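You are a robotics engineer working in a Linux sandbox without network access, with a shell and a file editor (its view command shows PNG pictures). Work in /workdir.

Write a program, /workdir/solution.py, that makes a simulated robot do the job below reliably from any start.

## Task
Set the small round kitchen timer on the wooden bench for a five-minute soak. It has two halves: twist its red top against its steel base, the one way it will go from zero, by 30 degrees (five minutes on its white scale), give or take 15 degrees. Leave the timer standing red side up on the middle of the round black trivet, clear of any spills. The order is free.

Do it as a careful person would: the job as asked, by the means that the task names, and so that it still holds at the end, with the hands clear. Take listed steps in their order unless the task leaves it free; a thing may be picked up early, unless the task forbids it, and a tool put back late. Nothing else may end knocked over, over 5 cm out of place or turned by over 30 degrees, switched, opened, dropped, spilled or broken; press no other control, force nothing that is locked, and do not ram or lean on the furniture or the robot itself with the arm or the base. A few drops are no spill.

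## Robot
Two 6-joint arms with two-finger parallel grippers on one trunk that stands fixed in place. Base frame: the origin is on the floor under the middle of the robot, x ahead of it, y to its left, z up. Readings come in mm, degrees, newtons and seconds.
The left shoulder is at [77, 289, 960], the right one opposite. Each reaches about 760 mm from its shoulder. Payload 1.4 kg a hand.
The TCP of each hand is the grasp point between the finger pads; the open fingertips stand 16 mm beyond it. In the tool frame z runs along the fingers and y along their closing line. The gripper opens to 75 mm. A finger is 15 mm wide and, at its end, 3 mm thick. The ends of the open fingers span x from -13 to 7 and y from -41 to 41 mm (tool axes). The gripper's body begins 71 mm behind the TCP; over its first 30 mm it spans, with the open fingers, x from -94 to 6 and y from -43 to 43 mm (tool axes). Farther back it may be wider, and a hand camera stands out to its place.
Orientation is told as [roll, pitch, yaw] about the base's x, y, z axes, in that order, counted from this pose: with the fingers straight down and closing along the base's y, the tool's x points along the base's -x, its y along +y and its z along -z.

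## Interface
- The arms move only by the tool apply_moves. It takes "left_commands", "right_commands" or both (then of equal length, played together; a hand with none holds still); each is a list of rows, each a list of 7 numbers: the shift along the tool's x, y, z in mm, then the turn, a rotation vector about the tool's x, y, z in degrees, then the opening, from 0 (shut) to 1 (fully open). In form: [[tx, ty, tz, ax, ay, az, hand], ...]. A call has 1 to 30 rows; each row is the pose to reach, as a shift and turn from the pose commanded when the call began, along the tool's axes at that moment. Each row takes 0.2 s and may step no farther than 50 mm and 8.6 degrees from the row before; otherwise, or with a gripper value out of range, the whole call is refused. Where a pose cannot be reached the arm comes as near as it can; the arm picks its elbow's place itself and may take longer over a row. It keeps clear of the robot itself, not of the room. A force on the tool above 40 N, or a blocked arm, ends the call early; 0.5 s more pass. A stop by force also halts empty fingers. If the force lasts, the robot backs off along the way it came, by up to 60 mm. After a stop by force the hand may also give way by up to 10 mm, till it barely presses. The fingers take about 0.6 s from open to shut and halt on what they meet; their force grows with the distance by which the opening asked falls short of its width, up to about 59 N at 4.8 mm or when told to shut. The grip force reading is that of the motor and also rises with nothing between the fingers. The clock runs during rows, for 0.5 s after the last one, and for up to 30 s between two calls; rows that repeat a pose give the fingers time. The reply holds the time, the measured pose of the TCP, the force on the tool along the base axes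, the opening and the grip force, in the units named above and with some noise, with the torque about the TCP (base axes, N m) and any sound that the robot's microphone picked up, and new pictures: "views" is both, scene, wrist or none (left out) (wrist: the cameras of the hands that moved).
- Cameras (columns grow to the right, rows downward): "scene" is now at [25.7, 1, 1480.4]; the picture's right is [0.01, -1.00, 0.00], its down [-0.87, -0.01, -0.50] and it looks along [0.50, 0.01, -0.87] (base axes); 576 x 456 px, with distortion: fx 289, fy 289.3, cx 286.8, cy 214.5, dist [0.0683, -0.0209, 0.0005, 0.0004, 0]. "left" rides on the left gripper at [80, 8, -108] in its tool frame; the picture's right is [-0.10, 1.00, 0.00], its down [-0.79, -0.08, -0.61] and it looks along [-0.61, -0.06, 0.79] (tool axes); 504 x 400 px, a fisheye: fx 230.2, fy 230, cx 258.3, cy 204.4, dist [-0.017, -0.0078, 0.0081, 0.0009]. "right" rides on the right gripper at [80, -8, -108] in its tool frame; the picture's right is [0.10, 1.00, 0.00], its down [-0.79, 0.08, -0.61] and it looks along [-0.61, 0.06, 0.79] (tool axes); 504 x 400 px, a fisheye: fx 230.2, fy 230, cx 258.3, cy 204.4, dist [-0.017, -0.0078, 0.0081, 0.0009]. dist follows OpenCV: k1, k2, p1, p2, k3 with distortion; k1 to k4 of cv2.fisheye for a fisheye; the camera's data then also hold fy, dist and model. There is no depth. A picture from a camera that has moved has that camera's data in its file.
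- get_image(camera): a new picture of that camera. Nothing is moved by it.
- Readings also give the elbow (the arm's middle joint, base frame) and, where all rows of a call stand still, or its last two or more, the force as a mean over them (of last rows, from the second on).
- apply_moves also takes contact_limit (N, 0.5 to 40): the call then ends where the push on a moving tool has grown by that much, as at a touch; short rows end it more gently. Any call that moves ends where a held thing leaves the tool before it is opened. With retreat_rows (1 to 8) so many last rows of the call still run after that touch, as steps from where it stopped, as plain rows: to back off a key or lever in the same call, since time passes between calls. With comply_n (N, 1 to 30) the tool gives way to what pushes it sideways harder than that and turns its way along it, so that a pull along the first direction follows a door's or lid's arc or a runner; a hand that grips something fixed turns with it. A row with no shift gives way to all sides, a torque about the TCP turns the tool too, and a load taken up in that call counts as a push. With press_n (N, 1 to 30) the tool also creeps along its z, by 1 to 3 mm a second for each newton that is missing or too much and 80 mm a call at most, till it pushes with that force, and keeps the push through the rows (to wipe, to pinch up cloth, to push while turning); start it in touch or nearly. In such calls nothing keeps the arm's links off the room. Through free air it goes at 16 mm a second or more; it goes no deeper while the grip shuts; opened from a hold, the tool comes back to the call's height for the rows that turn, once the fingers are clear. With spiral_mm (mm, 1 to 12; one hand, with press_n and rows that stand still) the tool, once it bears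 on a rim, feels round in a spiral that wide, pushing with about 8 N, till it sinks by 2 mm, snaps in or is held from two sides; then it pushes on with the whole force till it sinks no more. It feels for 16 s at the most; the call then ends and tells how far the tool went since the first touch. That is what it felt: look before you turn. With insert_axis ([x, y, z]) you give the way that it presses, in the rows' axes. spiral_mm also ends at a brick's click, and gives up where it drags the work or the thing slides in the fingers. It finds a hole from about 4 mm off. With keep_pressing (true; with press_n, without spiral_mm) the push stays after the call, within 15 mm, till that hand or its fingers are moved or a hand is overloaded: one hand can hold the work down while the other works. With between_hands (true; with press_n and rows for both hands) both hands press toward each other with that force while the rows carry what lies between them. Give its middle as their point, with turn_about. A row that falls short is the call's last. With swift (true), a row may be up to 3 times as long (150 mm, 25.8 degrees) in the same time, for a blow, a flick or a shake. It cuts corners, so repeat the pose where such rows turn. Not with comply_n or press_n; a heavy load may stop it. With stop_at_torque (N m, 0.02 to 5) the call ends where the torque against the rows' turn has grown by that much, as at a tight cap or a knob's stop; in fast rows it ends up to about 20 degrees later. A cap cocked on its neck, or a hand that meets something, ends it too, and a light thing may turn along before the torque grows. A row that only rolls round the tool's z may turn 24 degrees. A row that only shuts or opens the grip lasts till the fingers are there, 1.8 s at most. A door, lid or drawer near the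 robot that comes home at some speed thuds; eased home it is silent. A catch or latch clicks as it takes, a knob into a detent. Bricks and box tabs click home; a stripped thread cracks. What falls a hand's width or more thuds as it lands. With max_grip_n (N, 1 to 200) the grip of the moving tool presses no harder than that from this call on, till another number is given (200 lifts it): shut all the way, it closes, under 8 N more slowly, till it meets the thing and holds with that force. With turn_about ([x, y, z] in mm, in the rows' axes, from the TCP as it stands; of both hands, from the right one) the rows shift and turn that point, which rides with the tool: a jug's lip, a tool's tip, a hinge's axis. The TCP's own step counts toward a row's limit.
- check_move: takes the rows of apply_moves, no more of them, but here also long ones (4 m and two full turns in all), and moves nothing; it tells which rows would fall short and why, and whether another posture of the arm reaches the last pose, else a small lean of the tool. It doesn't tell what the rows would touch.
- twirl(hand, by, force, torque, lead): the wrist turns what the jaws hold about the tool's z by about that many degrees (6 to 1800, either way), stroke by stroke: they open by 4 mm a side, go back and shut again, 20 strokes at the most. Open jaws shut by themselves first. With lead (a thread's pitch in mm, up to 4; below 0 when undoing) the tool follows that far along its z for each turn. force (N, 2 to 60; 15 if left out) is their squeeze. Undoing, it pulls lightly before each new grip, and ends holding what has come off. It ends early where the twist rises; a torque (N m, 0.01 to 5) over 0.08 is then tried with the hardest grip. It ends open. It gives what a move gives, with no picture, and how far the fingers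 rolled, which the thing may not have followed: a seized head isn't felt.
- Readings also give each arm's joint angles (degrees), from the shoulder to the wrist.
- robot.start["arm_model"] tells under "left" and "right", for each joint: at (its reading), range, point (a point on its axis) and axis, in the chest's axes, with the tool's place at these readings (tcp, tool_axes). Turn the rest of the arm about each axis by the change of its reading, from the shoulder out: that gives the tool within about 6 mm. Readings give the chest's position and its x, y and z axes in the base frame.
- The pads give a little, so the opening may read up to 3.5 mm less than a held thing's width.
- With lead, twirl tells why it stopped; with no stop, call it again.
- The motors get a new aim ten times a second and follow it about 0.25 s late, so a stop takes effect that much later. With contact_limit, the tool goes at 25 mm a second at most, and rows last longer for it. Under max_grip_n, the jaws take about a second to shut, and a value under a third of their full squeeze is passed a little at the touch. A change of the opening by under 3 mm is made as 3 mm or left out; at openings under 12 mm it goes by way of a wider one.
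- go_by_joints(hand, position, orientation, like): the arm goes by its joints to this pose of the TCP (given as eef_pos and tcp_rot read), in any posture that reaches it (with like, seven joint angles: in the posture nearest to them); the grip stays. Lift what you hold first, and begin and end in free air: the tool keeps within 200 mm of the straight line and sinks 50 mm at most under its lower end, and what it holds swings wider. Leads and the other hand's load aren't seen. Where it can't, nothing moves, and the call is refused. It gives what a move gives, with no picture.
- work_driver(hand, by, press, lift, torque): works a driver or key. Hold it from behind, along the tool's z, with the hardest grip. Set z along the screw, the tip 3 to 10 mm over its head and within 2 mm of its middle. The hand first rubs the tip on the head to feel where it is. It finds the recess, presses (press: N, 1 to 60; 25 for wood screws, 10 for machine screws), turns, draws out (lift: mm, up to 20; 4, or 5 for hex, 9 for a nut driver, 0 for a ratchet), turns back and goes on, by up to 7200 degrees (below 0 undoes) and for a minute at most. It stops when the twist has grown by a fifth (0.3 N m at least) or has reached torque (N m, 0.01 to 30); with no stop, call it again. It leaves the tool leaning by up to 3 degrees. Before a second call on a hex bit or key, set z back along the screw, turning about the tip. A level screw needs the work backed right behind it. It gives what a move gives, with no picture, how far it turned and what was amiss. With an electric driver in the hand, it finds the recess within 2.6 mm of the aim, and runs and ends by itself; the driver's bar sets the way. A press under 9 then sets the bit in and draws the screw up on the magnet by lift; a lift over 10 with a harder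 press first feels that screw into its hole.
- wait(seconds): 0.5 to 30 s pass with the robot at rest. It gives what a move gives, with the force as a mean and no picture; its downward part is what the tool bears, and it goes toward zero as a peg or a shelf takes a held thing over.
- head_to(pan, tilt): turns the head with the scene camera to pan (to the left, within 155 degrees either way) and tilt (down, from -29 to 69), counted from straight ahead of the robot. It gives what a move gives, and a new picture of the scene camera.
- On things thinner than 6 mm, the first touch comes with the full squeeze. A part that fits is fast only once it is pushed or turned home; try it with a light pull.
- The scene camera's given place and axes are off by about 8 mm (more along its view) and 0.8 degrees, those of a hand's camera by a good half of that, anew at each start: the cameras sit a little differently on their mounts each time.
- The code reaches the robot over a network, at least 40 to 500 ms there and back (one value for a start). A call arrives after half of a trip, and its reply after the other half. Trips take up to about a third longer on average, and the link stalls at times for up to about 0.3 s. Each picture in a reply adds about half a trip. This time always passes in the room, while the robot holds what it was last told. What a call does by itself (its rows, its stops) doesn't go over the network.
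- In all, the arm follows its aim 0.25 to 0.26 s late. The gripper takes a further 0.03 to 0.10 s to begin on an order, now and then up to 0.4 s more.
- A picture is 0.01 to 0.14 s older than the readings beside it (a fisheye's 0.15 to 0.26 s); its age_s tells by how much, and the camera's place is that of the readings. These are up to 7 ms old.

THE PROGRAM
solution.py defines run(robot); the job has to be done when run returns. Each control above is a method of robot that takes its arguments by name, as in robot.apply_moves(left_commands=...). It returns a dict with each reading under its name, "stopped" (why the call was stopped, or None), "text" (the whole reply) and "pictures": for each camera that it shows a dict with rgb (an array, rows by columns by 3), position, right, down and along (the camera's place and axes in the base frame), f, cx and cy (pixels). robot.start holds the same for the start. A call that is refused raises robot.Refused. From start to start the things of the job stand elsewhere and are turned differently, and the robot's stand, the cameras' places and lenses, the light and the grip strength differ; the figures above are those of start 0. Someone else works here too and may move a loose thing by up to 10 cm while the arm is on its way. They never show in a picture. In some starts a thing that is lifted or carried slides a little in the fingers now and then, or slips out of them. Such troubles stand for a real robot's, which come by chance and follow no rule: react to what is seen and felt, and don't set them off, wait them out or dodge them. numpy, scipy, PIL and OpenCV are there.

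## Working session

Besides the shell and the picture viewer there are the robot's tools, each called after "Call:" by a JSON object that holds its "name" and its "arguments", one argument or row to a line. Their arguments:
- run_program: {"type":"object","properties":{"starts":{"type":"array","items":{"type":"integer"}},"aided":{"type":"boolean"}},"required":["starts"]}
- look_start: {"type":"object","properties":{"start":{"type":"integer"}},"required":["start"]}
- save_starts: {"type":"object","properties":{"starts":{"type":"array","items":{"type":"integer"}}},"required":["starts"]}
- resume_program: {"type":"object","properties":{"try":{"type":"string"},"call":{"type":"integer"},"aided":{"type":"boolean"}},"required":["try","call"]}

Start 0 reads:
t: 0.0
left_eef_pos: [322.8, 91.8, 931.5]
left_tcp_rot: [0.0, -0.4, 0.0]
left_contact_force: [-0.6, 0.6, 0.1]
left_moment: [-0.01, 0.0, 0.01]
left_gripper_width: 75.0
left_grip_force: 0.0
left_joint angles: [34.3, 22.0, 0.0, 89.1, 68.5, 90.3, 34.3]
left_elbow: [157.9, 233.0, 1205.1]
right_eef_pos: [298.0, -149.5, 1017.0]
right_tcp_rot: [0.4, -0.1, 0.1]
right_contact_force: [0.0, -0.2, -0.4]
right_moment: [0.02, -0.01, -0.02]
right_gripper_width: 75.0
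right_grip_force: 0.2
right_joint angles: [27.9, 10.7, 0.0, 84.4, 84.6, 89.6, 27.9]
right_elbow: [121.1, -268.2, 1218.9]
chest position: [-0.0, 0.1, 959.8]
chest axes: [[1.0, 0.0, 0.0], [0.0, 1.0, 0.0], [0.0, 0.0, 1.0]]
head pan, tilt: [0.8, 60.1]
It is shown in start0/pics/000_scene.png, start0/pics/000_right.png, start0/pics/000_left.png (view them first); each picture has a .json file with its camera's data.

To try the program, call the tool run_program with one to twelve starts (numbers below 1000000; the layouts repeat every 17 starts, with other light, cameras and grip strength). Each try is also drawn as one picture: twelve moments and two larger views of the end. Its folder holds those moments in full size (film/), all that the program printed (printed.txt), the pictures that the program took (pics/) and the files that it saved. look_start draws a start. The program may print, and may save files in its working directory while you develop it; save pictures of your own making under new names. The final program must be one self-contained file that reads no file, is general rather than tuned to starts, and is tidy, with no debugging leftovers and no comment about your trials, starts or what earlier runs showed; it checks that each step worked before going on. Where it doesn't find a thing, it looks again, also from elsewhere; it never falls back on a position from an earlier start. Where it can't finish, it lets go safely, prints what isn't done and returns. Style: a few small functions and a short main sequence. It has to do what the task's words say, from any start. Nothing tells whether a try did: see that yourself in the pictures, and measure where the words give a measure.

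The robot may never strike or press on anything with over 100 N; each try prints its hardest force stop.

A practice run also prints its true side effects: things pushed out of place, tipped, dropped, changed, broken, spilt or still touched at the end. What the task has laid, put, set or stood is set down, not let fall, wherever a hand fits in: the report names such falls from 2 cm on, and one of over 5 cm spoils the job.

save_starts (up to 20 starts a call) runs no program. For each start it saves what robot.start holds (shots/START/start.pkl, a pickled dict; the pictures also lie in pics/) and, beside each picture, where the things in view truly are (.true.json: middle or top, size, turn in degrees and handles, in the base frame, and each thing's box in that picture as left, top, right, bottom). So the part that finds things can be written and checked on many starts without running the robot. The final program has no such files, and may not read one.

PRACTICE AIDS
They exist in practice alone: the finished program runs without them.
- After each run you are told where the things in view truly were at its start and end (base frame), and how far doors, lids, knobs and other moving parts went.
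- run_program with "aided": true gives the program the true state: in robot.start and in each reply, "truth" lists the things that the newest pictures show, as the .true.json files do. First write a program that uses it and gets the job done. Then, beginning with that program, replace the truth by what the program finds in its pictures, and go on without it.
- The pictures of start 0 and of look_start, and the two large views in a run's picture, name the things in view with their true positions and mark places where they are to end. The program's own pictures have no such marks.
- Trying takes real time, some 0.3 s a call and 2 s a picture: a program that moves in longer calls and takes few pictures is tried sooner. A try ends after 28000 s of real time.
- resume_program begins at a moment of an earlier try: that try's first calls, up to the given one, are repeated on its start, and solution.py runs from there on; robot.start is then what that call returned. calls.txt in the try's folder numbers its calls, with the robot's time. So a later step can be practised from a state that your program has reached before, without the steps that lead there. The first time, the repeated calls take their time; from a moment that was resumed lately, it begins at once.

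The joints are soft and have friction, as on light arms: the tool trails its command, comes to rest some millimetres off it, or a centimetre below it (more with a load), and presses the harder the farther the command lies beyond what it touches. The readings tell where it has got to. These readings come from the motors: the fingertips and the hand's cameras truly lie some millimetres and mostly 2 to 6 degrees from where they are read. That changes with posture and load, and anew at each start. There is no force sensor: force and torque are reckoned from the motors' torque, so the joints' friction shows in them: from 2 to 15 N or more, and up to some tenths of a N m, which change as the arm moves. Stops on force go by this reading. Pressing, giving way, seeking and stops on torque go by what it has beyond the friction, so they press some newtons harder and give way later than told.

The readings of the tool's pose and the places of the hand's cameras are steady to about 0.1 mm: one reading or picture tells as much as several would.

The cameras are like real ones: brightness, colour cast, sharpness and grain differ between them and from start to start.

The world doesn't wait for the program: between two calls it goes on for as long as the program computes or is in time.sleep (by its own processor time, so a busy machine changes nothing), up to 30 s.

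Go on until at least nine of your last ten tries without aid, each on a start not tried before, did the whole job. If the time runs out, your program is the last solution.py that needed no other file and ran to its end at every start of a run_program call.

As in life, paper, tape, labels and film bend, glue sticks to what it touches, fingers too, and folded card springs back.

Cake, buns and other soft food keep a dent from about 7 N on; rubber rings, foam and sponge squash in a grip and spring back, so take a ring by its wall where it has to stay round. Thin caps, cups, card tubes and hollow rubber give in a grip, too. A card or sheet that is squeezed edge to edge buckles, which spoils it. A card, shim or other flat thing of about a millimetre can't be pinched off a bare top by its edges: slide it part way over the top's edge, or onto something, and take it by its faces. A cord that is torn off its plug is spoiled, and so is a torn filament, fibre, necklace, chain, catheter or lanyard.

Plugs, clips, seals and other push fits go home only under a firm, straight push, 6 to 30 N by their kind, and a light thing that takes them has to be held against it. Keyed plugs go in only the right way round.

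```bash
cd /workdir; ls -laR . | head -50; for f in start0/pics/*.json; do echo $f; cat $f; echo; done
```

```text
.:
total 16
drwxr-xr-x  4 agent agent 4096 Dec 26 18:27 .
drwxr-xr-x 22 root  root  4096 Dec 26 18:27 ..
drwxr-xr-x  2 agent agent 4096 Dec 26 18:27 pics
drwxr-xr-x  3 agent agent 4096 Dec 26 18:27 start0

./pics:
total 8
drwxr-xr-x 2 agent agent 4096 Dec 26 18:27 .
drwxr-xr-x 4 agent agent 4096 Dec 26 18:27 ..

./start0:
total 12
drwxr-xr-x 3 agent agent 4096 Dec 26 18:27 .
drwxr-xr-x 4 agent agent 4096 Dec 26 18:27 ..
drwxr-xr-x 2 agent agent 4096 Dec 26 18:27 pics

./start0/pics:
total 860
drwxr-xr-x 2 agent agent   4096 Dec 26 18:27 .
drwxr-xr-x 3 agent agent   4096 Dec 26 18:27 ..
-rw-r--r-- 1 agent agent    272 Jan  1  1970 000_left.json
-rw-r--r-- 1 agent agent 256123 Jan  1  1970 000_left.png
-rw-r--r-- 1 agent agent    272 Jan  1  1970 000_right.json
-rw-r--r-- 1 agent agent 278620 Jan  1  1970 000_right.png
-rw-r--r-- 1 agent agent    269 Jan  1  1970 000_scene.json
-rw-r--r-- 1 agent agent 317806 Jan  1  1970 000_scene.png
start0/pics/000_left.json
{"position": [241.0, 100.7, 1038.0], "right": [0.0958, 0.9954, 0.0012], "down": [0.7826, -0.0761, 0.6179], "along": [0.6152, -0.0583, -0.7863], "f": 230.2, "cx": 258.3, "cy": 204.4, "fy": 230.0, "dist": [-0.017, -0.0078, 0.0081, 0.0009], "model": "fisheye", "age_s": 0.23}
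start0/pics/000_right.json
{"position": [217.7, -159.1, 1124.5], "right": [-0.1006, 0.9949, 0.0078], "down": [0.786, 0.0747, 0.6136], "along": [0.6099, 0.0679, -0.7896], "f": 230.2, "cx": 258.3, "cy": 204.4, "fy": 230.0, "dist": [-0.017, -0.0078, 0.0081, 0.0009], "model": "fisheye", "age_s": 0.169}
start0/pics/000_scene.json
{"position": [25.7, 1.0, 1480.4], "right": [0.0138, -0.9999, 0.0], "down": [-0.8671, -0.012, -0.4981], "along": [0.498, 0.0069, -0.8671], "f": 289.0, "cx": 286.8, "cy": 214.5, "fy": 289.3, "dist": [0.0683, -0.0209, 0.0005, 0.0004, 0], "model": "radial", "age_s": 0.025}
```

View /workdir/start0/pics/000_scene.png

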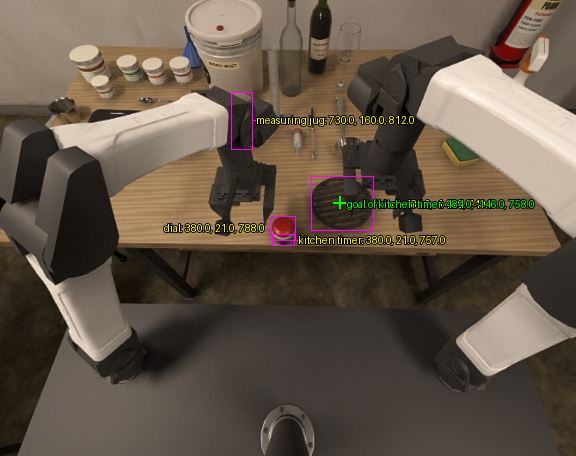

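View /workdir/start0/pics/000_right.png

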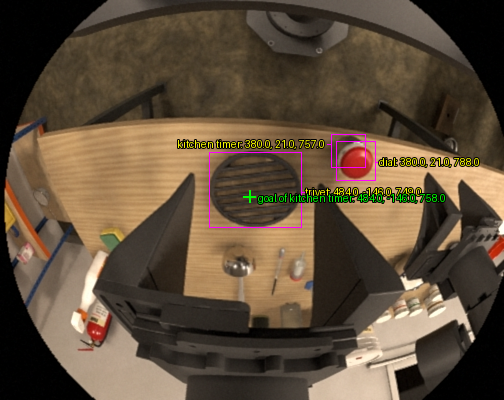

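View /workdir/start0/pics/000_left.png

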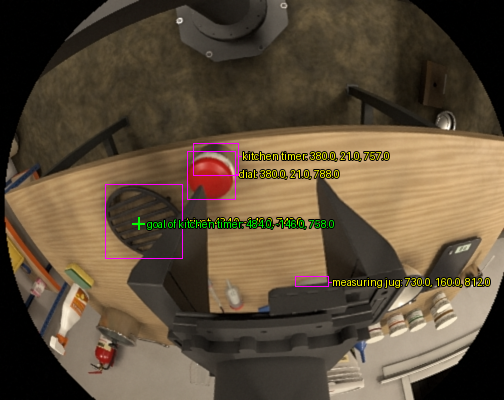

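Call:
{"name": "save_starts", "arguments": {
  "starts": [0,1,2,3,4,5,6,7,8,9,10,11,12,13,14,15,16]
}}

```text
shots/0: start.pkl, pics/000_scene.true.json, pics/000_right.true.json, pics/000_left.true.json
shots/1: start.pkl, pics/000_scene.true.json, pics/000_right.true.json, pics/000_left.true.json
shots/2: start.pkl, pics/000_scene.true.json, pics/000_right.true.json, pics/000_left.true.json
shots/3: start.pkl, pics/000_scene.true.json, pics/000_right.true.json, pics/000_left.true.json
shots/4: start.pkl, pics/000_scene.true.json, pics/000_right.true.json, pics/000_left.true.json
shots/5: start.pkl, pics/000_scene.true.json, pics/000_right.true.json, pics/000_left.true.json
shots/6: start.pkl, pics/000_scene.true.json, pics/000_right.true.json, pics/000_left.true.json
shots/7: start.pkl, pics/000_scene.true.json, pics/000_right.true.json, pics/000_left.true.json
shots/8: start.pkl, pics/000_scene.true.json, pics/000_right.true.json, pics/000_left.true.json
shots/9: start.pkl, pics/000_scene.true.json, pics/000_right.true.json, pics/000_left.true.json
shots/10: start.pkl, pics/000_scene.true.json, pics/000_right.true.json, pics/000_left.true.json
shots/11: start.pkl, pics/000_scene.true.json, pics/000_right.true.json, pics/000_left.true.json
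shots/12: start.pkl, pics/000_scene.true.json, pics/000_right.true.json, pics/000_left.true.json
shots/13: start.pkl, pics/000_scene.true.json, pics/000_right.true.json, pics/000_left.true.json
shots/14: start.pkl, pics/000_scene.true.json, pics/000_right.true.json, pics/000_left.true.json
shots/15: start.pkl, pics/000_scene.true.json, pics/000_right.true.json, pics/000_left.true.json
shots/16: start.pkl, pics/000_scene.true.json, pics/000_right.true.json, pics/000_left.true.json
```

```bash
cd /workdir; nproc; free -g; python3 -c "
import sys, numpy, scipy, cv2, PIL; print(sys.version, numpy.__version__, scipy.__version__, cv2.__version__, PIL.__version__)"; pip list 2>/dev/null
```

```text
2
               total        used        free      shared  buff/cache   available
Mem:               3           0           3           0           0           3
Swap:              0           0           0
3.13.15 (main, Aug  5 2026, 12:25:43) [GCC 15.3.0] 2.3.5 1.16.1 4.12.0 12.3.0
```

```bash
cd /workdir; ls shots/0 shots/0/pics; cat shots/0/pics/000_scene.true.json; echo; python3 -c "
import pickle, numpy as np
s=pickle.load(open('shots/0/start.pkl','rb'))
def show(d,ind=0):
    for k,v in d.items():
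        if isinstance(v,dict):
            print(' '*ind+str(k)+':'); show(v,ind+2)
        elif isinstance(v,np.ndarray) and v.size>20: print(' '*ind,k,v.shape,v.dtype)
        else: print(' '*ind,repr(k),repr(v))
show(s)
"
```

```text
shots/0:
pics
start.pkl

shots/0/pics:
000_left.json
000_left.png
000_left.true.json
000_right.json
000_right.png
000_right.true.json
000_scene.json
000_scene.png
000_scene.true.json
{"time_s": 0.0, "things": [{"name": "dial", "centre": [380.0, 21.0, 788.0], "moves": "turns", "axis": [0.0, 0.0, -1.0], "pivot": [380.0, 21.0, 779.0], "now": 0.0, "shut_open": [0.0, 355.0], "box": [271, 216, 295, 240]}, {"name": "kitchen timer", "centre": [380.0, 21.0, 757.0], "size": [62.0, 62.0, 34.0], "yaw": 91.0, "tilt": 0, "foot_top_z": [740.0, 774.0], "box": [272, 234, 294, 245]}, {"name": "trivet", "top": [484.0, -146.0, 758.0], "size": [122.0, 122.0], "yaw": -77.0}, {"name": "trivet", "centre": [484.0, -146.0, 749.0], "size": [180.0, 180.0, 18.0], "yaw": -77.0, "tilt": 0, "foot_top_z": [740.0, 758.0], "box": [311, 176, 373, 230]}, {"name": "measuring jug", "centre": [730.0, 160.0, 812.0], "size": [173.0, 120.0, 145.0], "yaw": -90.0, "tilt": 0, "foot_top_z": [740.0, 885.0], "handles": [[730.0, 80.0, 820.0]], "box": [231, 92, 252, 149]}]}
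 'stopped' None
 'text' 't: 0.0\nleft_eef_pos: [322.8, 91.8, 931.5]\nleft_tcp_rot: [0.0, -0.4, 0.0]\nleft_contact_force: [-0.6, 0.6, 0.1]\nleft_moment: [-0.01, 0.0, 0.01]\nleft_gripper_width: 75.0\nleft_grip_force: 0.0\nleft_joint angles: [34.3, 22.0, 0.0, 89.1, 68.5, 90.3, 34.3]\nleft_elbow: [157.9, 233.0, 1205.1]\nright_eef_pos: [298.0, -149.5, 1017.0]\nright_tcp_rot: [0.4, -0.1, 0.1]\nright_contact_force: [0.0, -0.2, -0.4]\nright_moment: [0.02, -0.01, -0.02]\nright_gripper_width: 75.0\nright_grip_force: 0.2\nright_joint angles: [27.9, 10.7, 0.0, 84.4, 84.6, 89.6, 27.9]\nright_elbow: [121.1, -268.2, 1218.9]\nchest position: [-0.0, 0.1, 959.8]\nchest axes: [[1.0, 0.0, 0.0], [0.0, 1.0, 0.0], [0.0, 0.0, 1.0]]\nhead pan, tilt: [0.8, 60.1]'
 't' 0.0
 'left_eef_pos' [322.8, 91.8, 931.5]
 'left_tcp_rot' [0.0, -0.4, 0.0]
 'left_contact_force' [-0.6, 0.6, 0.1]
 'left_moment' [-0.01, 0.0, 0.01]
 'left_gripper_width' 75.0
 'left_grip_force' 0.0
 'left_joint angles' [34.3, 22.0, 0.0, 89.1, 68.5, 90.3, 34.3]
 'left_elbow' [157.9, 233.0, 1205.1]
 'right_eef_pos' [298.0, -149.5, 1017.0]
 'right_tcp_rot' [0.4, -0.1, 0.1]
 'right_contact_force' [0.0, -0.2, -0.4]
 'right_moment' [0.02, -0.01, -0.02]
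 'right_gripper_width' 75.0
 'right_grip_force' 0.2
 'right_joint angles' [27.9, 10.7, 0.0, 84.4, 84.6, 89.6, 27.9]
 'right_elbow' [121.1, -268.2, 1218.9]
 'chest position' [-0.0, 0.1, 959.8]
 'chest axes' [[1.0, 0.0, 0.0], [0.0, 1.0, 0.0], [0.0, 0.0, 1.0]]
 'head pan, tilt' [0.8, 60.1]
pictures:
  scene:
     'position' array([2.5700e+01, 1.0000e+00, 1.4804e+03])
     'right' array([ 0.0138, -0.9999,  0.    ])
     'down' array([-0.8671, -0.012 , -0.4981])
     'along' array([ 0.498 ,  0.0069, -0.8671])
     'f' 289.0
     'cx' 286.8
     'cy' 214.5
     'fy' 289.3
     'dist' array([ 0.0683, -0.0209,  0.0005,  0.0004,  0.    ])
     'model' 'radial'
     'age_s' 0.025
     rgb (456, 576, 3) uint8
  right:
     'position' array([ 217.7, -159.1, 1124.5])
     'right' array([-0.1006,  0.9949,  0.0078])
     'down' array([0.786 , 0.0747, 0.6136])
     'along' array([ 0.6099,  0.0679, -0.7896])
     'f' 230.2
     'cx' 258.3
     'cy' 204.4
     'fy' 230.0
     'dist' array([-0.017 , -0.0078,  0.0081,  0.0009])
     'model' 'fisheye'
     'age_s' 0.169
     rgb (400, 504, 3) uint8
  left:
     'position' array([ 241. ,  100.7, 1038. ])
     'right' array([0.0958, 0.9954, 0.0012])
     'down' array([ 0.7826, -0.0761,  0.6179])
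     'along' array([ 0.6152, -0.0583, -0.7863])
     'f' 230.2
     'cx' 258.3
     'cy' 204.4
     'fy' 230.0
     'dist' array([-0.017 , -0.0078,  0.0081,  0.0009])
     'model' 'fisheye'
     'age_s' 0.23
     rgb (400, 504, 3) uint8
arm_model:
  left:
     'at' [34.29, 22.05, 0.0, 89.14, 68.47, 90.25, 34.3]
     'range' [[-148.0, 173.0], [-88.0, 118.0], [0.0, 0.0], [2.0, 175.0], [-88.0, 88.0], [2.0, 178.0], [-118.0, 118.0]]
     'point' [[60.0, 300.0, -40.9], [76.5, 288.7, 0.0], [76.5, 288.7, 0.0], [158.4, 232.9, 244.7], [365.0, 92.0, 212.1], [398.1, 69.5, 138.3], [365.7, 91.7, 102.8]]
     'axis' [[0.0, 0.0, -1.0], [0.5634, 0.8262, 0.0], [0.0, 0.0, 0.0], [0.5634, 0.8262, 0.0], [0.5634, 0.8262, 0.0], [0.8262, -0.5634, 0.0061], [-0.0075, -0.0002, 1.0]]
     'slides' [False, False, False, False, False, False, False]
     'tcp' [322.7, 91.8, -28.5]
     'tool_axes' [[-1.0, -0.0001, -0.0075], [-0.0001, 1.0, 0.0002], [0.0075, 0.0002, -1.0]]
  right:
     'at' [27.95, 10.74, 0.0, 84.37, 84.62, 89.63, 27.87]
     'range' [[-148.0, 173.0], [-88.0, 118.0], [0.0, 0.0], [2.0, 175.0], [-88.0, 88.0], [2.0, 178.0], [-118.0, 118.0]]
     'point' [[60.0, -300.0, -40.9], [77.7, -290.6, 0.0], [77.7, -290.6, 0.0], [121.1, -267.5, 259.4], [341.4, -150.7, 297.3], [376.6, -132.0, 223.5], [341.8, -150.3, 188.0]]
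     'axis' [[0.0, 0.0, 1.0], [-0.4687, 0.8834, 0.0], [0.0, 0.0, 0.0], [-0.4687, 0.8834, 0.0], [-0.4687, 0.8834, 0.0], [-0.8834, -0.4687, -0.0047], [0.0011, 0.0078, -1.0]]
     'slides' [False, False, False, False, False, False, False]
     'tcp' [297.9, -149.3, 57.0]
     'tool_axes' [[-1.0, -0.0013, -0.0012], [-0.0014, 1.0, 0.0078], [0.0011, 0.0078, -1.0]]
```

```bash
cd /workdir; python3 -c "
import json,pickle
for i in range(17):
    seen={}
    for c in ['scene','left','right']:
        t=json.load(open(f'shots/{i}/pics/000_{c}.true.json'))
        tt = t if isinstance(t,list) else t.get('things',t)
        for o in tt:
            seen.setdefault(o['name'],o)
    print(i)
    for n,o in seen.items(): print('   ',{k:v for k,v in o.items() if k!='box'})
"
```

```text
0
    {'name': 'dial', 'centre': [380.0, 21.0, 788.0], 'moves': 'turns', 'axis': [0.0, 0.0, -1.0], 'pivot': [380.0, 21.0, 779.0], 'now': 0.0, 'shut_open': [0.0, 355.0]}
    {'name': 'kitchen timer', 'centre': [380.0, 21.0, 757.0], 'size': [62.0, 62.0, 34.0], 'yaw': 91.0, 'tilt': 0, 'foot_top_z': [740.0, 774.0]}
    {'name': 'trivet', 'top': [484.0, -146.0, 758.0], 'size': [122.0, 122.0], 'yaw': -77.0}
    {'name': 'measuring jug', 'centre': [730.0, 160.0, 812.0], 'size': [173.0, 120.0, 145.0], 'yaw': -90.0, 'tilt': 0, 'foot_top_z': [740.0, 885.0], 'handles': [[730.0, 80.0, 820.0]]}
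1
    {'name': 'dial', 'centre': [603.0, 133.0, 788.0], 'moves': 'turns', 'axis': [0.0, 0.0, -1.0], 'pivot': [603.0, 133.0, 779.0], 'now': 0.0, 'shut_open': [0.0, 355.0]}
    {'name': 'kitchen timer', 'centre': [603.0, 133.0, 757.0], 'size': [62.0, 62.0, 34.0], 'yaw': -163.0, 'tilt': 0, 'foot_top_z': [740.0, 774.0]}
    {'name': 'trivet', 'top': [551.0, -78.0, 758.0], 'size': [122.0, 122.0], 'yaw': 29.0}
2
    {'name': 'dial', 'centre': [523.0, 65.0, 788.0], 'moves': 'turns', 'axis': [0.0, 0.0, -1.0], 'pivot': [523.0, 65.0, 779.0], 'now': 0.0, 'shut_open': [0.0, 355.0]}
    {'name': 'kitchen timer', 'centre': [523.0, 65.0, 757.0], 'size': [62.0, 62.0, 34.0], 'yaw': -103.0, 'tilt': 0, 'foot_top_z': [740.0, 774.0]}
    {'name': 'trivet', 'top': [485.0, -115.0, 758.0], 'size': [122.0, 122.0], 'yaw': -148.0}
3
    {'name': 'dial', 'centre': [610.0, 210.0, 788.0], 'moves': 'turns', 'axis': [0.0, 0.0, -1.0], 'pivot': [610.0, 210.0, 779.0], 'now': 0.0, 'shut_open': [0.0, 355.0]}
    {'name': 'kitchen timer', 'centre': [610.0, 210.0, 757.0], 'size': [62.0, 62.0, 34.0], 'yaw': 65.0, 'tilt': 0, 'foot_top_z': [740.0, 774.0]}
    {'name': 'trivet', 'top': [535.0, -89.0, 758.0], 'size': [122.0, 122.0], 'yaw': 126.0}
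4
    {'name': 'dial', 'centre': [601.0, 188.0, 788.0], 'moves': 'turns', 'axis': [0.0, 0.0, -1.0], 'pivot': [601.0, 188.0, 779.0], 'now': 0.0, 'shut_open': [0.0, 355.0]}
    {'name': 'kitchen timer', 'centre': [601.0, 188.0, 757.0], 'size': [62.0, 62.0, 34.0], 'yaw': -166.0, 'tilt': 0, 'foot_top_z': [740.0, 774.0]}
    {'name': 'trivet', 'top': [434.0, -11.0, 758.0], 'size': [122.0, 122.0], 'yaw': -98.0}
    {'name': 'measuring jug', 'centre': [730.0, 260.0, 812.0], 'size': [173.0, 120.0, 145.0], 'yaw': -90.0, 'tilt': 0, 'foot_top_z': [740.0, 885.0], 'handles': [[730.0, 180.0, 820.0]]}
    {'name': 'ladle', 'centre': [790.0, -70.0, 784.0], 'size': [309.0, 82.0, 87.0], 'yaw': -178.0, 'tilt': 0, 'foot_top_z': [740.0, 827.0], 'handles': [[846.0, -69.0, 757.0]]}
    {'name': 'enamel bowl', 'centre': [730.0, 480.0, 773.0], 'size': [172.0, 168.0, 66.0], 'yaw': 0.0, 'tilt': 0, 'foot_top_z': [740.0, 806.0]}
    {'name': 'airlock', 'centre': [705.0, 84.0, 758.0], 'size': [37.0, 35.0, 110.0], 'yaw': 90.0, 'tilt': 90, 'foot_top_z': [735.0, 781.0]}
5
    {'name': 'dial', 'centre': [558.0, 174.0, 788.0], 'moves': 'turns', 'axis': [0.0, 0.0, -1.0], 'pivot': [558.0, 174.0, 779.0], 'now': 0.0, 'shut_open': [0.0, 355.0]}
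    {'name': 'kitchen timer', 'centre': [558.0, 174.0, 757.0], 'size': [62.0, 62.0, 34.0], 'yaw': -170.0, 'tilt': 0, 'foot_top_z': [740.0, 774.0]}
    {'name': 'trivet', 'top': [494.0, -147.0, 758.0], 'size': [122.0, 122.0], 'yaw': 130.0}
6
    {'name': 'dial', 'centre': [469.0, 175.0, 788.0], 'moves': 'turns', 'axis': [0.0, 0.0, -1.0], 'pivot': [469.0, 175.0, 779.0], 'now': 0.0, 'shut_open': [0.0, 355.0]}
    {'name': 'kitchen timer', 'centre': [469.0, 175.0, 757.0], 'size': [62.0, 62.0, 34.0], 'yaw': -49.0, 'tilt': 0, 'foot_top_z': [740.0, 774.0]}
    {'name': 'trivet', 'top': [527.0, -54.0, 758.0], 'size': [122.0, 122.0], 'yaw': 178.0}
7
    {'name': 'dial', 'centre': [630.0, 198.0, 788.0], 'moves': 'turns', 'axis': [0.0, 0.0, -1.0], 'pivot': [630.0, 198.0, 779.0], 'now': 0.0, 'shut_open': [0.0, 355.0]}
    {'name': 'kitchen timer', 'centre': [630.0, 198.0, 757.0], 'size': [62.0, 62.0, 34.0], 'yaw': -62.0, 'tilt': 0, 'foot_top_z': [740.0, 774.0]}
    {'name': 'trivet', 'top': [543.0, -64.0, 758.0], 'size': [122.0, 122.0], 'yaw': 154.0}
8
    {'name': 'dial', 'centre': [572.0, 173.0, 788.0], 'moves': 'turns', 'axis': [0.0, 0.0, -1.0], 'pivot': [572.0, 173.0, 779.0], 'now': 0.0, 'shut_open': [0.0, 355.0]}
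    {'name': 'kitchen timer', 'centre': [572.0, 173.0, 757.0], 'size': [62.0, 62.0, 34.0], 'yaw': -122.0, 'tilt': 0, 'foot_top_z': [740.0, 774.0]}
    {'name': 'trivet', 'top': [544.0, -174.0, 758.0], 'size': [122.0, 122.0], 'yaw': -25.0}
    {'name': 'measuring jug', 'centre': [780.0, 210.0, 812.0], 'size': [173.0, 120.0, 145.0], 'yaw': -90.0, 'tilt': 0, 'foot_top_z': [740.0, 885.0], 'handles': [[780.0, 130.0, 820.0]]}
9
    {'name': 'dial', 'centre': [402.0, 188.0, 788.0], 'moves': 'turns', 'axis': [0.0, 0.0, -1.0], 'pivot': [402.0, 188.0, 779.0], 'now': 0.0, 'shut_open': [0.0, 355.0]}
    {'name': 'kitchen timer', 'centre': [402.0, 188.0, 757.0], 'size': [62.0, 62.0, 34.0], 'yaw': 133.0, 'tilt': 0, 'foot_top_z': [740.0, 774.0]}
    {'name': 'trivet', 'top': [474.0, -29.0, 758.0], 'size': [122.0, 122.0], 'yaw': -97.0}
10
    {'name': 'dial', 'centre': [424.0, 128.0, 788.0], 'moves': 'turns', 'axis': [0.0, 0.0, -1.0], 'pivot': [424.0, 128.0, 779.0], 'now': 0.0, 'shut_open': [0.0, 355.0]}
    {'name': 'kitchen timer', 'centre': [424.0, 128.0, 757.0], 'size': [62.0, 62.0, 34.0], 'yaw': -161.0, 'tilt': 0, 'foot_top_z': [740.0, 774.0]}
    {'name': 'trivet', 'top': [443.0, -83.0, 758.0], 'size': [122.0, 122.0], 'yaw': -118.0}
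    {'name': 'measuring jug', 'centre': [730.0, 260.0, 812.0], 'size': [173.0, 120.0, 145.0], 'yaw': -90.0, 'tilt': 0, 'foot_top_z': [740.0, 885.0], 'handles': [[730.0, 180.0, 820.0]]}
    {'name': 'ladle', 'centre': [790.0, -70.0, 784.0], 'size': [309.0, 82.0, 87.0], 'yaw': -178.0, 'tilt': 0, 'foot_top_z': [740.0, 827.0], 'handles': [[846.0, -69.0, 757.0]]}
    {'name': 'airlock', 'centre': [705.0, 84.0, 758.0], 'size': [37.0, 35.0, 110.0], 'yaw': 90.0, 'tilt': 90, 'foot_top_z': [735.0, 781.0]}
11
    {'name': 'dial', 'centre': [623.0, 30.0, 788.0], 'moves': 'turns', 'axis': [0.0, 0.0, -1.0], 'pivot': [623.0, 30.0, 779.0], 'now': 0.0, 'shut_open': [0.0, 355.0]}
    {'name': 'kitchen timer', 'centre': [623.0, 30.0, 757.0], 'size': [62.0, 62.0, 34.0], 'yaw': -28.0, 'tilt': 0, 'foot_top_z': [740.0, 774.0]}
    {'name': 'trivet', 'top': [498.0, -148.0, 758.0], 'size': [122.0, 122.0], 'yaw': -149.0}
    {'name': 'ladle', 'centre': [840.0, -170.0, 784.0], 'size': [309.0, 82.0, 87.0], 'yaw': -178.0, 'tilt': 0, 'foot_top_z': [740.0, 827.0], 'handles': [[896.0, -169.0, 757.0]]}
    {'name': 'hydrometer', 'centre': [825.0, -68.0, 747.0], 'size': [15.0, 15.0, 250.0], 'yaw': 90.0, 'tilt': 90, 'foot_top_z': [737.0, 757.0]}
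12
    {'name': 'dial', 'centre': [572.0, 48.0, 788.0], 'moves': 'turns', 'axis': [0.0, 0.0, -1.0], 'pivot': [572.0, 48.0, 779.0], 'now': 0.0, 'shut_open': [0.0, 355.0]}
    {'name': 'kitchen timer', 'centre': [572.0, 48.0, 757.0], 'size': [62.0, 62.0, 34.0], 'yaw': -43.0, 'tilt': 0, 'foot_top_z': [740.0, 774.0]}
    {'name': 'trivet', 'top': [484.0, -170.0, 758.0], 'size': [122.0, 122.0], 'yaw': -26.0}
    {'name': 'measuring jug', 'centre': [730.0, 210.0, 812.0], 'size': [173.0, 120.0, 145.0], 'yaw': -90.0, 'tilt': 0, 'foot_top_z': [740.0, 885.0], 'handles': [[730.0, 130.0, 820.0]]}
    {'name': 'ladle', 'centre': [790.0, -120.0, 784.0], 'size': [309.0, 82.0, 87.0], 'yaw': -178.0, 'tilt': 0, 'foot_top_z': [740.0, 827.0], 'handles': [[846.0, -119.0, 757.0]]}
    {'name': 'airlock', 'centre': [705.0, 34.0, 758.0], 'size': [37.0, 35.0, 110.0], 'yaw': 90.0, 'tilt': 90, 'foot_top_z': [735.0, 781.0]}
    {'name': 'hydrometer', 'centre': [775.0, -18.0, 747.0], 'size': [15.0, 15.0, 250.0], 'yaw': 90.0, 'tilt': 90, 'foot_top_z': [737.0, 757.0]}
13
    {'name': 'dial', 'centre': [558.0, -19.0, 788.0], 'moves': 'turns', 'axis': [0.0, 0.0, -1.0], 'pivot': [558.0, -19.0, 779.0], 'now': 0.0, 'shut_open': [0.0, 355.0]}
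    {'name': 'kitchen timer', 'centre': [558.0, -19.0, 757.0], 'size': [62.0, 62.0, 34.0], 'yaw': -25.0, 'tilt': 0, 'foot_top_z': [740.0, 774.0]}
    {'name': 'trivet', 'top': [553.0, -224.0, 758.0], 'size': [122.0, 122.0], 'yaw': -176.0}
14
    {'name': 'dial', 'centre': [589.0, 265.0, 788.0], 'moves': 'turns', 'axis': [0.0, 0.0, -1.0], 'pivot': [589.0, 265.0, 779.0], 'now': 0.0, 'shut_open': [0.0, 355.0]}
    {'name': 'kitchen timer', 'centre': [589.0, 265.0, 757.0], 'size': [62.0, 62.0, 34.0], 'yaw': 105.0, 'tilt': 0, 'foot_top_z': [740.0, 774.0]}
    {'name': 'trivet', 'top': [543.0, -51.0, 758.0], 'size': [122.0, 122.0], 'yaw': 22.0}
15
    {'name': 'dial', 'centre': [532.0, 205.0, 788.0], 'moves': 'turns', 'axis': [0.0, 0.0, -1.0], 'pivot': [532.0, 205.0, 779.0], 'now': 0.0, 'shut_open': [0.0, 355.0]}
    {'name': 'kitchen timer', 'centre': [532.0, 205.0, 757.0], 'size': [62.0, 62.0, 34.0], 'yaw': -78.0, 'tilt': 0, 'foot_top_z': [740.0, 774.0]}
    {'name': 'trivet', 'top': [544.0, 13.0, 758.0], 'size': [122.0, 122.0], 'yaw': -133.0}
16
    {'name': 'dial', 'centre': [486.0, 108.0, 788.0], 'moves': 'turns', 'axis': [0.0, 0.0, -1.0], 'pivot': [486.0, 108.0, 779.0], 'now': 0.0, 'shut_open': [0.0, 355.0]}
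    {'name': 'kitchen timer', 'centre': [486.0, 108.0, 757.0], 'size': [62.0, 62.0, 34.0], 'yaw': 129.0, 'tilt': 0, 'foot_top_z': [740.0, 774.0]}
    {'name': 'trivet', 'top': [517.0, -138.0, 758.0], 'size': [122.0, 122.0], 'yaw': -160.0}
```

```bash
cd /workdir; mkdir -p dev; python3 -c "
import pickle, numpy as np, cv2
ims=[]
for i in range(17):
    s=pickle.load(open(f'shots/{i}/start.pkl','rb'))
    im=s['pictures']['scene']['rgb'][:300,:,::-1].copy()
    cv2.putText(im,str(i),(5,25),0,0.8,(0,255,255),2)
    ims.append(im)
    print(i,s['left_eef_pos'],s['left_tcp_rot'],s['right_eef_pos'],s['right_tcp_rot'],s['head pan, tilt'],s['chest position'], s['pictures']['scene']['position'], s['pictures']['scene']['f'])
ims.append(ims[0]*0)
cv2.imwrite('dev/m1.png',np.vstack([np.hstack(ims[r*3:r*3+3]) for r in range(3)]))
cv2.imwrite('dev/m2.png',np.vstack([np.hstack(ims[r*3:r*3+3]) for r in range(3,6)]))
"
```

```text
0 [322.8, 91.8, 931.5] [0.0, -0.4, 0.0] [298.0, -149.5, 1017.0] [0.4, -0.1, 0.1] [0.8, 60.1] [-0.0, 0.1, 959.8] [2.5700e+01 1.0000e+00 1.4804e+03] 289.0
1 [362.4, 159.0, 931.3] [-0.1, -0.7, -0.3] [264.5, -71.1, 985.8] [-0.1, -0.3, 0.2] [-5.2, 47.8] [0.0, -0.2, 960.0] [  39.7   -7.9 1497.4] 226.3
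2 [305.7, 136.7, 1008.1] [0.1, -0.4, -0.1] [306.1, -129.9, 984.9] [0.5, 0.1, 0.1] [-13.4, 47.7] [-0.0, 0.2, 959.9] [  37.7  -19.9 1497.5] 244.1
3 [289.7, 167.8, 1015.4] [0.3, -0.3, -0.1] [271.7, -33.1, 931.0] [0.0, -0.4, 0.1] [-13.2, 66.6] [-0.0, 0.1, 960.1] [  15.3  -14.4 1472.8] 227.5
4 [382.6, 294.9, 930.7] [0.4, 0.2, 0.1] [322.5, -81.8, 931.7] [0.6, 0.0, 0.1] [2.3, 61.8] [0.1, -0.0, 960.0] [  23.4    2.9 1478.3] 259.7
5 [325.0, 226.7, 971.6] [0.3, -0.3, 0.2] [262.9, -68.6, 991.8] [0.4, 0.2, 0.1] [4.7, 67.0] [-0.2, -0.2, 960.2] [  16.1    5.1 1472.4] 281.1
6 [343.0, 195.2, 975.3] [0.3, 0.1, 0.0] [262.7, -79.1, 1004.6] [-0.1, -0.3, 0.2] [5.1, 68.8] [0.1, 0.0, 960.2] [  13.5    5.4 1470.4] 247.8
7 [315.6, 238.9, 1008.3] [0.4, -0.2, 0.0] [268.4, -45.3, 978.5] [0.0, 0.1, 0.2] [8.4, 59.3] [0.1, -0.1, 960.1] [  26.    10.6 1481.4] 290.6
8 [404.1, 237.6, 931.4] [0.2, -0.3, 0.0] [312.6, -117.4, 959.2] [0.7, -0.4, 0.2] [-4.1, 57.1] [-0.1, -0.1, 960.1] [  29.5   -5.3 1484.3] 283.7
9 [290.4, 265.6, 966.4] [-0.4, 0.1, 0.1] [267.6, -48.1, 959.2] [-0.7, 0.2, 0.1] [10.5, 63.0] [0.1, -0.2, 960.1] [  20.7   12.3 1476.7] 295.4
10 [340.1, 192.1, 929.8] [-0.3, 1.1, -0.3] [317.9, -100.6, 931.6] [0.7, -0.2, 0.0] [19.2, 52.5] [-0.1, -0.1, 960.0] [  30.5   26.7 1490.5] 245.4
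11 [269.3, 451.6, 1014.5] [0.6, 0.1, 0.2] [369.6, -137.6, 931.6] [0.5, -0.1, 0.0] [7.0, 44.4] [-0.0, -0.0, 960.0] [  42.5   10.9 1502.5] 248.0
12 [363.0, 156.6, 932.2] [0.1, -0.5, -0.3] [351.3, -177.6, 958.4] [0.5, 0.0, 0.0] [-19.5, 62.4] [-0.2, -0.0, 959.9] [  18.8  -23.  1477.6] 248.6
13 [310.0, 113.0, 992.4] [0.1, 1.0, -0.4] [408.2, -290.5, 930.6] [0.4, 0.1, 0.0] [-31.8, 56.7] [0.0, -0.1, 960.2] [  18.6  -40.2 1484.8] 249.9
14 [279.1, 278.3, 1013.5] [0.5, 0.7, 0.1] [328.1, -63.8, 931.2] [-0.1, -0.4, 0.2] [-5.5, 51.6] [-0.1, 0.1, 960.1] [  35.6   -7.9 1491.9] 225.8
15 [328.9, 218.7, 980.1] [0.3, -0.2, -0.1] [271.8, -30.6, 971.1] [0.0, -0.4, 0.3] [2.9, 54.7] [-0.0, -0.0, 960.0] [  32.4    3.9 1487.5] 284.6
16 [284.3, 174.5, 1026.6] [-0.6, -0.1, 0.0] [319.5, -95.0, 931.8] [0.7, -0.2, 0.1] [14.2, 62.1] [0.0, 0.0, 960.2] [  20.9   16.9 1477.9] 257.0
```

View /workdir/dev/m1.png

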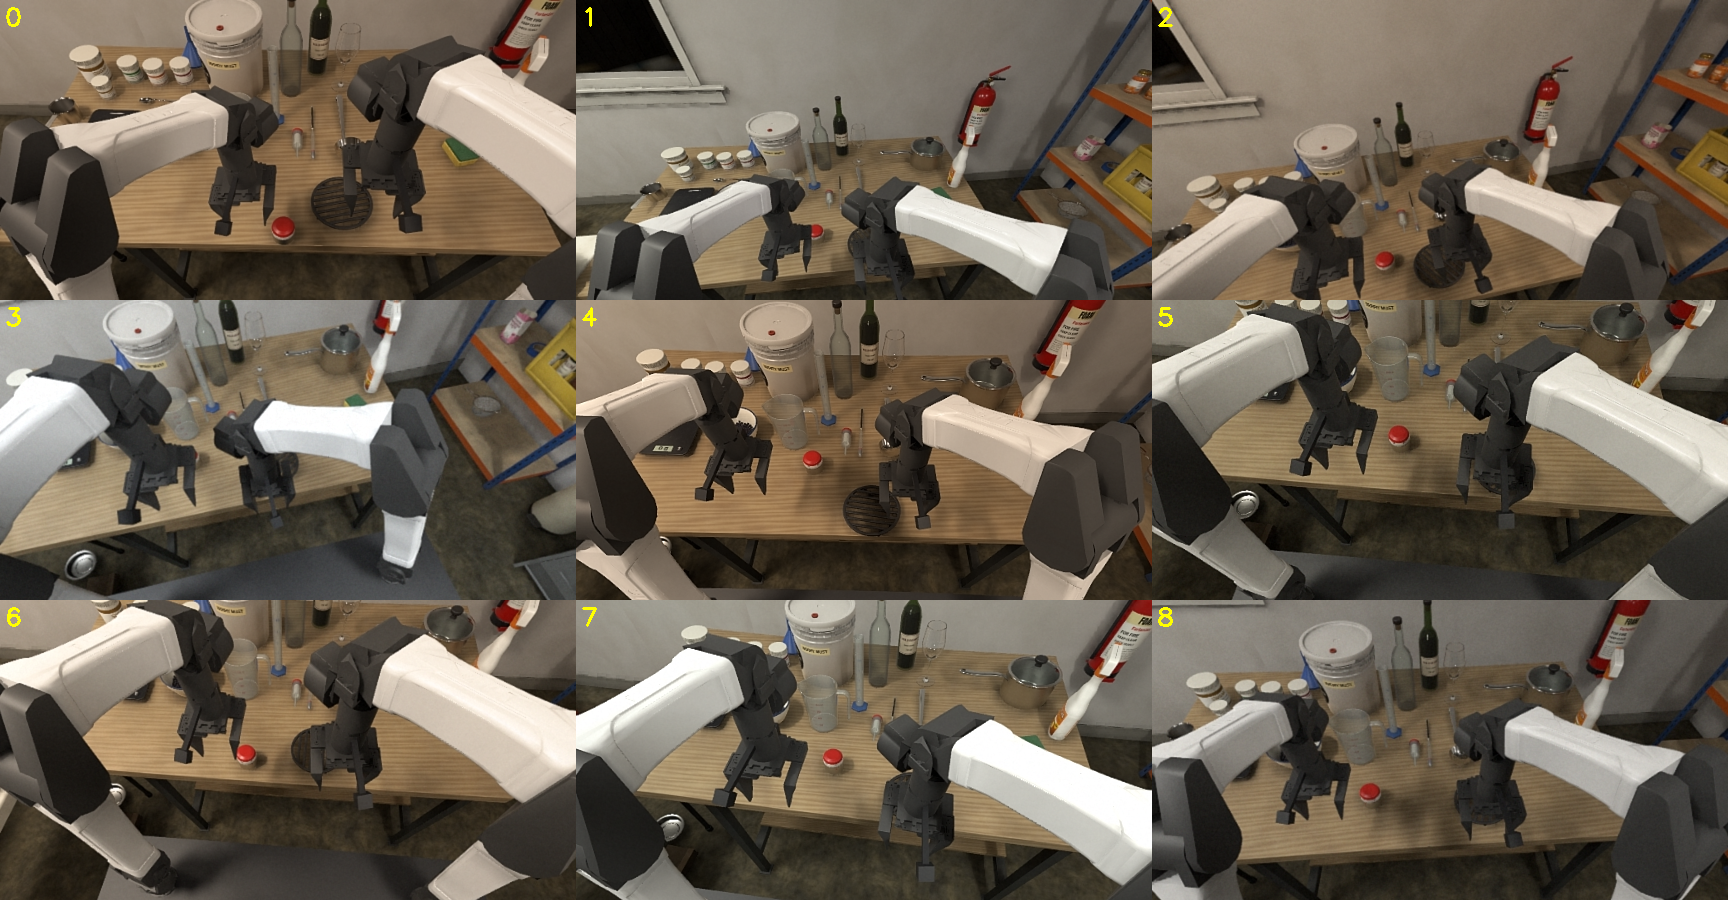

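View /workdir/dev/m2.png

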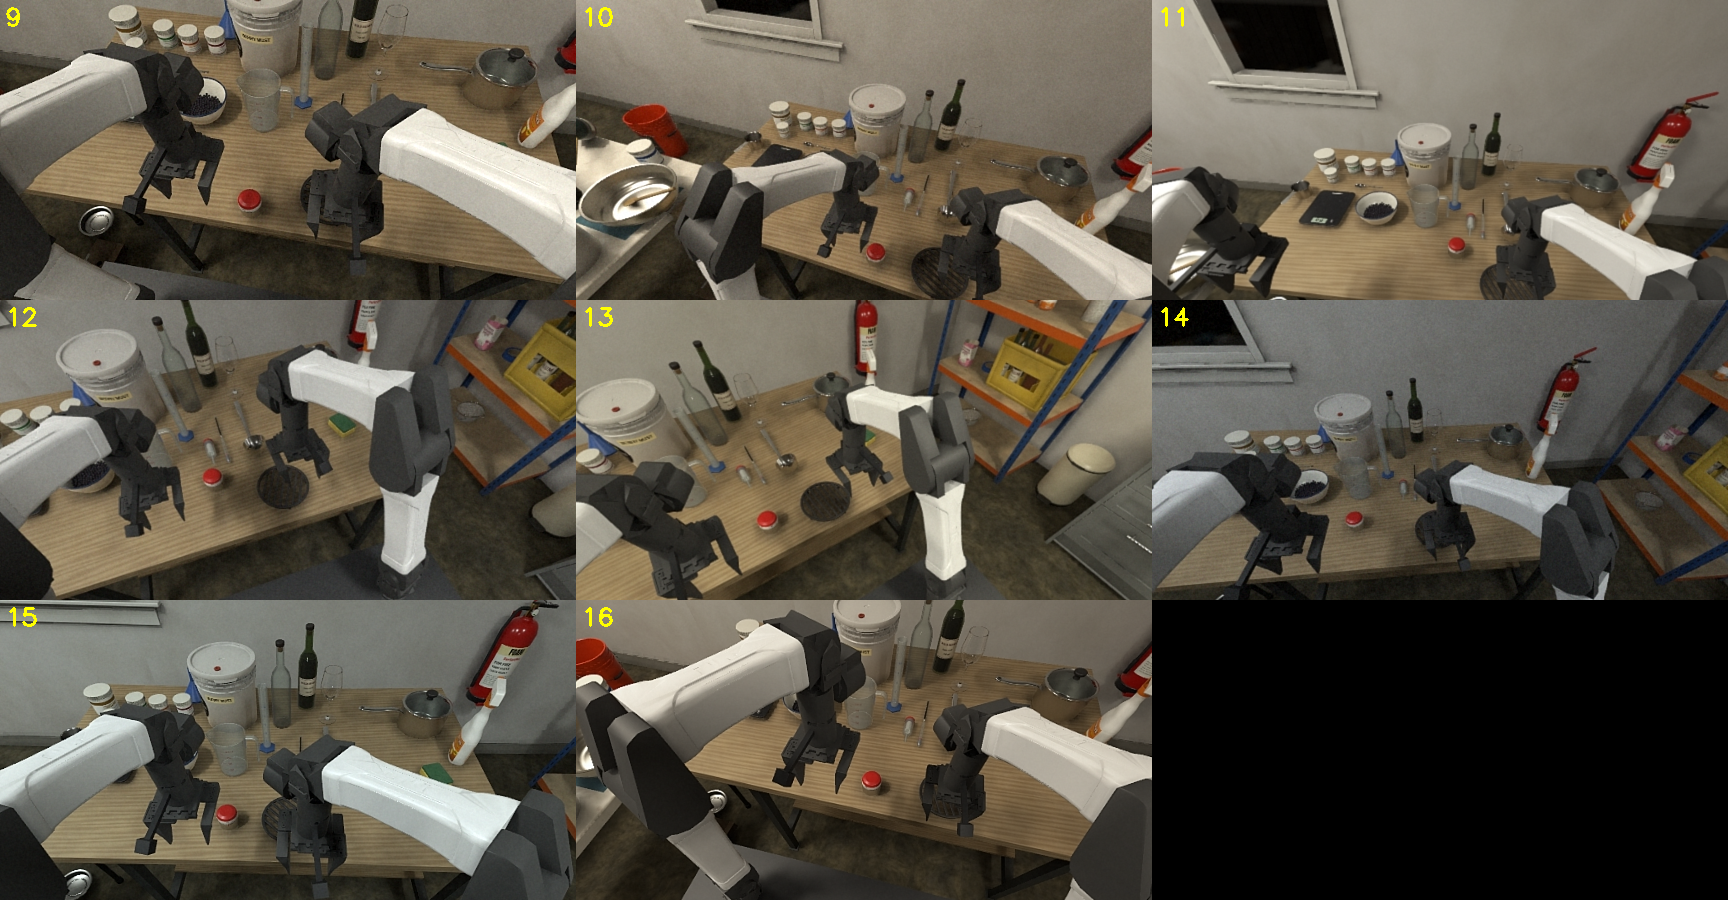

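```bash
cd /workdir; cat > dev/base.py <<'EOF'
import numpy as np, cv2, pickle
from scipy.spatial.transform import Rotation as Rot
DOWN=np.diag([-1.,1.,-1.])
def rpy(r,p,y): return Rot.from_euler('xyz',[r,p,y],degrees=True).as_matrix()@DOWN
class B:
    def __init__(s,robot):
        s.r=robot; s.last=robot.start; s.grip={'left':1.,'right':1.}; s.log=[]
    def pose(s,h): return np.array(s.last[h+'_eef_pos'],float), rpy(*s.last[h+'_tcp_rot'])
    def note(s,tag,rep):
        s.last=rep; s.log.append((tag,rep))
        t=''
        for o in rep.get('truth',[]) or []:
            if o['name']=='dial': t+=' dial %s now %s'%(o['centre'],o['now'])
            if o['name']=='kitchen timer': t+=' base %s yaw %s tilt %s'%(o['centre'],o['yaw'],o['tilt'])
        print(tag,'t',rep['t'],rep['stopped'],t)
        for h in ('left','right'):
            print('    ',h,rep[h+'_eef_pos'],rep[h+'_tcp_rot'],'F',rep[h+'_contact_force'],'M',rep[h+'_moment'],'w',rep[h+'_gripper_width'],rep[h+'_grip_force'])
        return rep
    def go(s,h,p=None,R=None,grip=None,views='none',step=30,turn=7,tag='go',hold=0,**kw):
        p0,R0=s.pose(h)
        if p is None: p=p0
        if R is None: R=R0
        if grip is not None: s.grip[h]=grip
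        d=R0.T@(np.array(p)-p0); rv=Rot.from_matrix(R0.T@R).as_rotvec(degrees=True)
        n=int(max(1,np.ceil(np.linalg.norm(d)/step),np.ceil(np.linalg.norm(rv)/turn)))
        rows=[[*(d*k/n),*(rv*k/n),s.grip[h]] for k in range(1,n+1)]
        rows+= [rows[-1]]*hold
        return s.rows(h,rows,views,tag,**kw)
    def rows(s,h,rows,views='none',tag='rows',**kw):
        rows=[[float(v) for v in r] for r in rows]
        s.grip[h]=rows[-1][6]
        return s.note(tag,s.r.apply_moves(**{h+'_commands':rows},views=views,**kw))
    def save(s): pickle.dump(s.log,open('log.pkl','wb'))
EOF
cat > dev/e1.py <<'EOF'
def run(robot):
    b=B(robot)
    print([k for k in dir(robot) if not k.startswith('_')])
    T=[o for o in robot.start['truth'] if o['name']=='kitchen timer'][0]['centre']
    x,y=T[:2]
    try:
        b.go('right',[300,-330,1000],rpy(0,0,0),views='scene')
        b.go('left',[x,y,900],rpy(0,0,0),views='both')
        print(b.last['text'])
        b.go('left',[x,y,850],rpy(0,0,0),views='wrist')
        b.go('left',[x,y,835],rpy(0,0,0),views='both')
        b.go('left',[x+60,y,835],rpy(0,0,0),views='wrist')
        b.go('left',[x,y,840],rpy(0,0,0))
        for yaw in (-45,-90,-135):
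            b.go('left',[x,y,835],rpy(0,0,yaw),views='wrist')
        b.go('left',[x,y,845],rpy(0,0,0))
        b.go('left',[x,y,835],rpy(0,0,45),views='wrist')
        b.go('left',[x,y,845],rpy(0,0,0))
        b.go('left',[x,y,835],rpy(0,-30,0),views='both')
    finally:
        b.save()
EOF
cat dev/base.py dev/e1.py > solution.py
```

```text
(no output)
```

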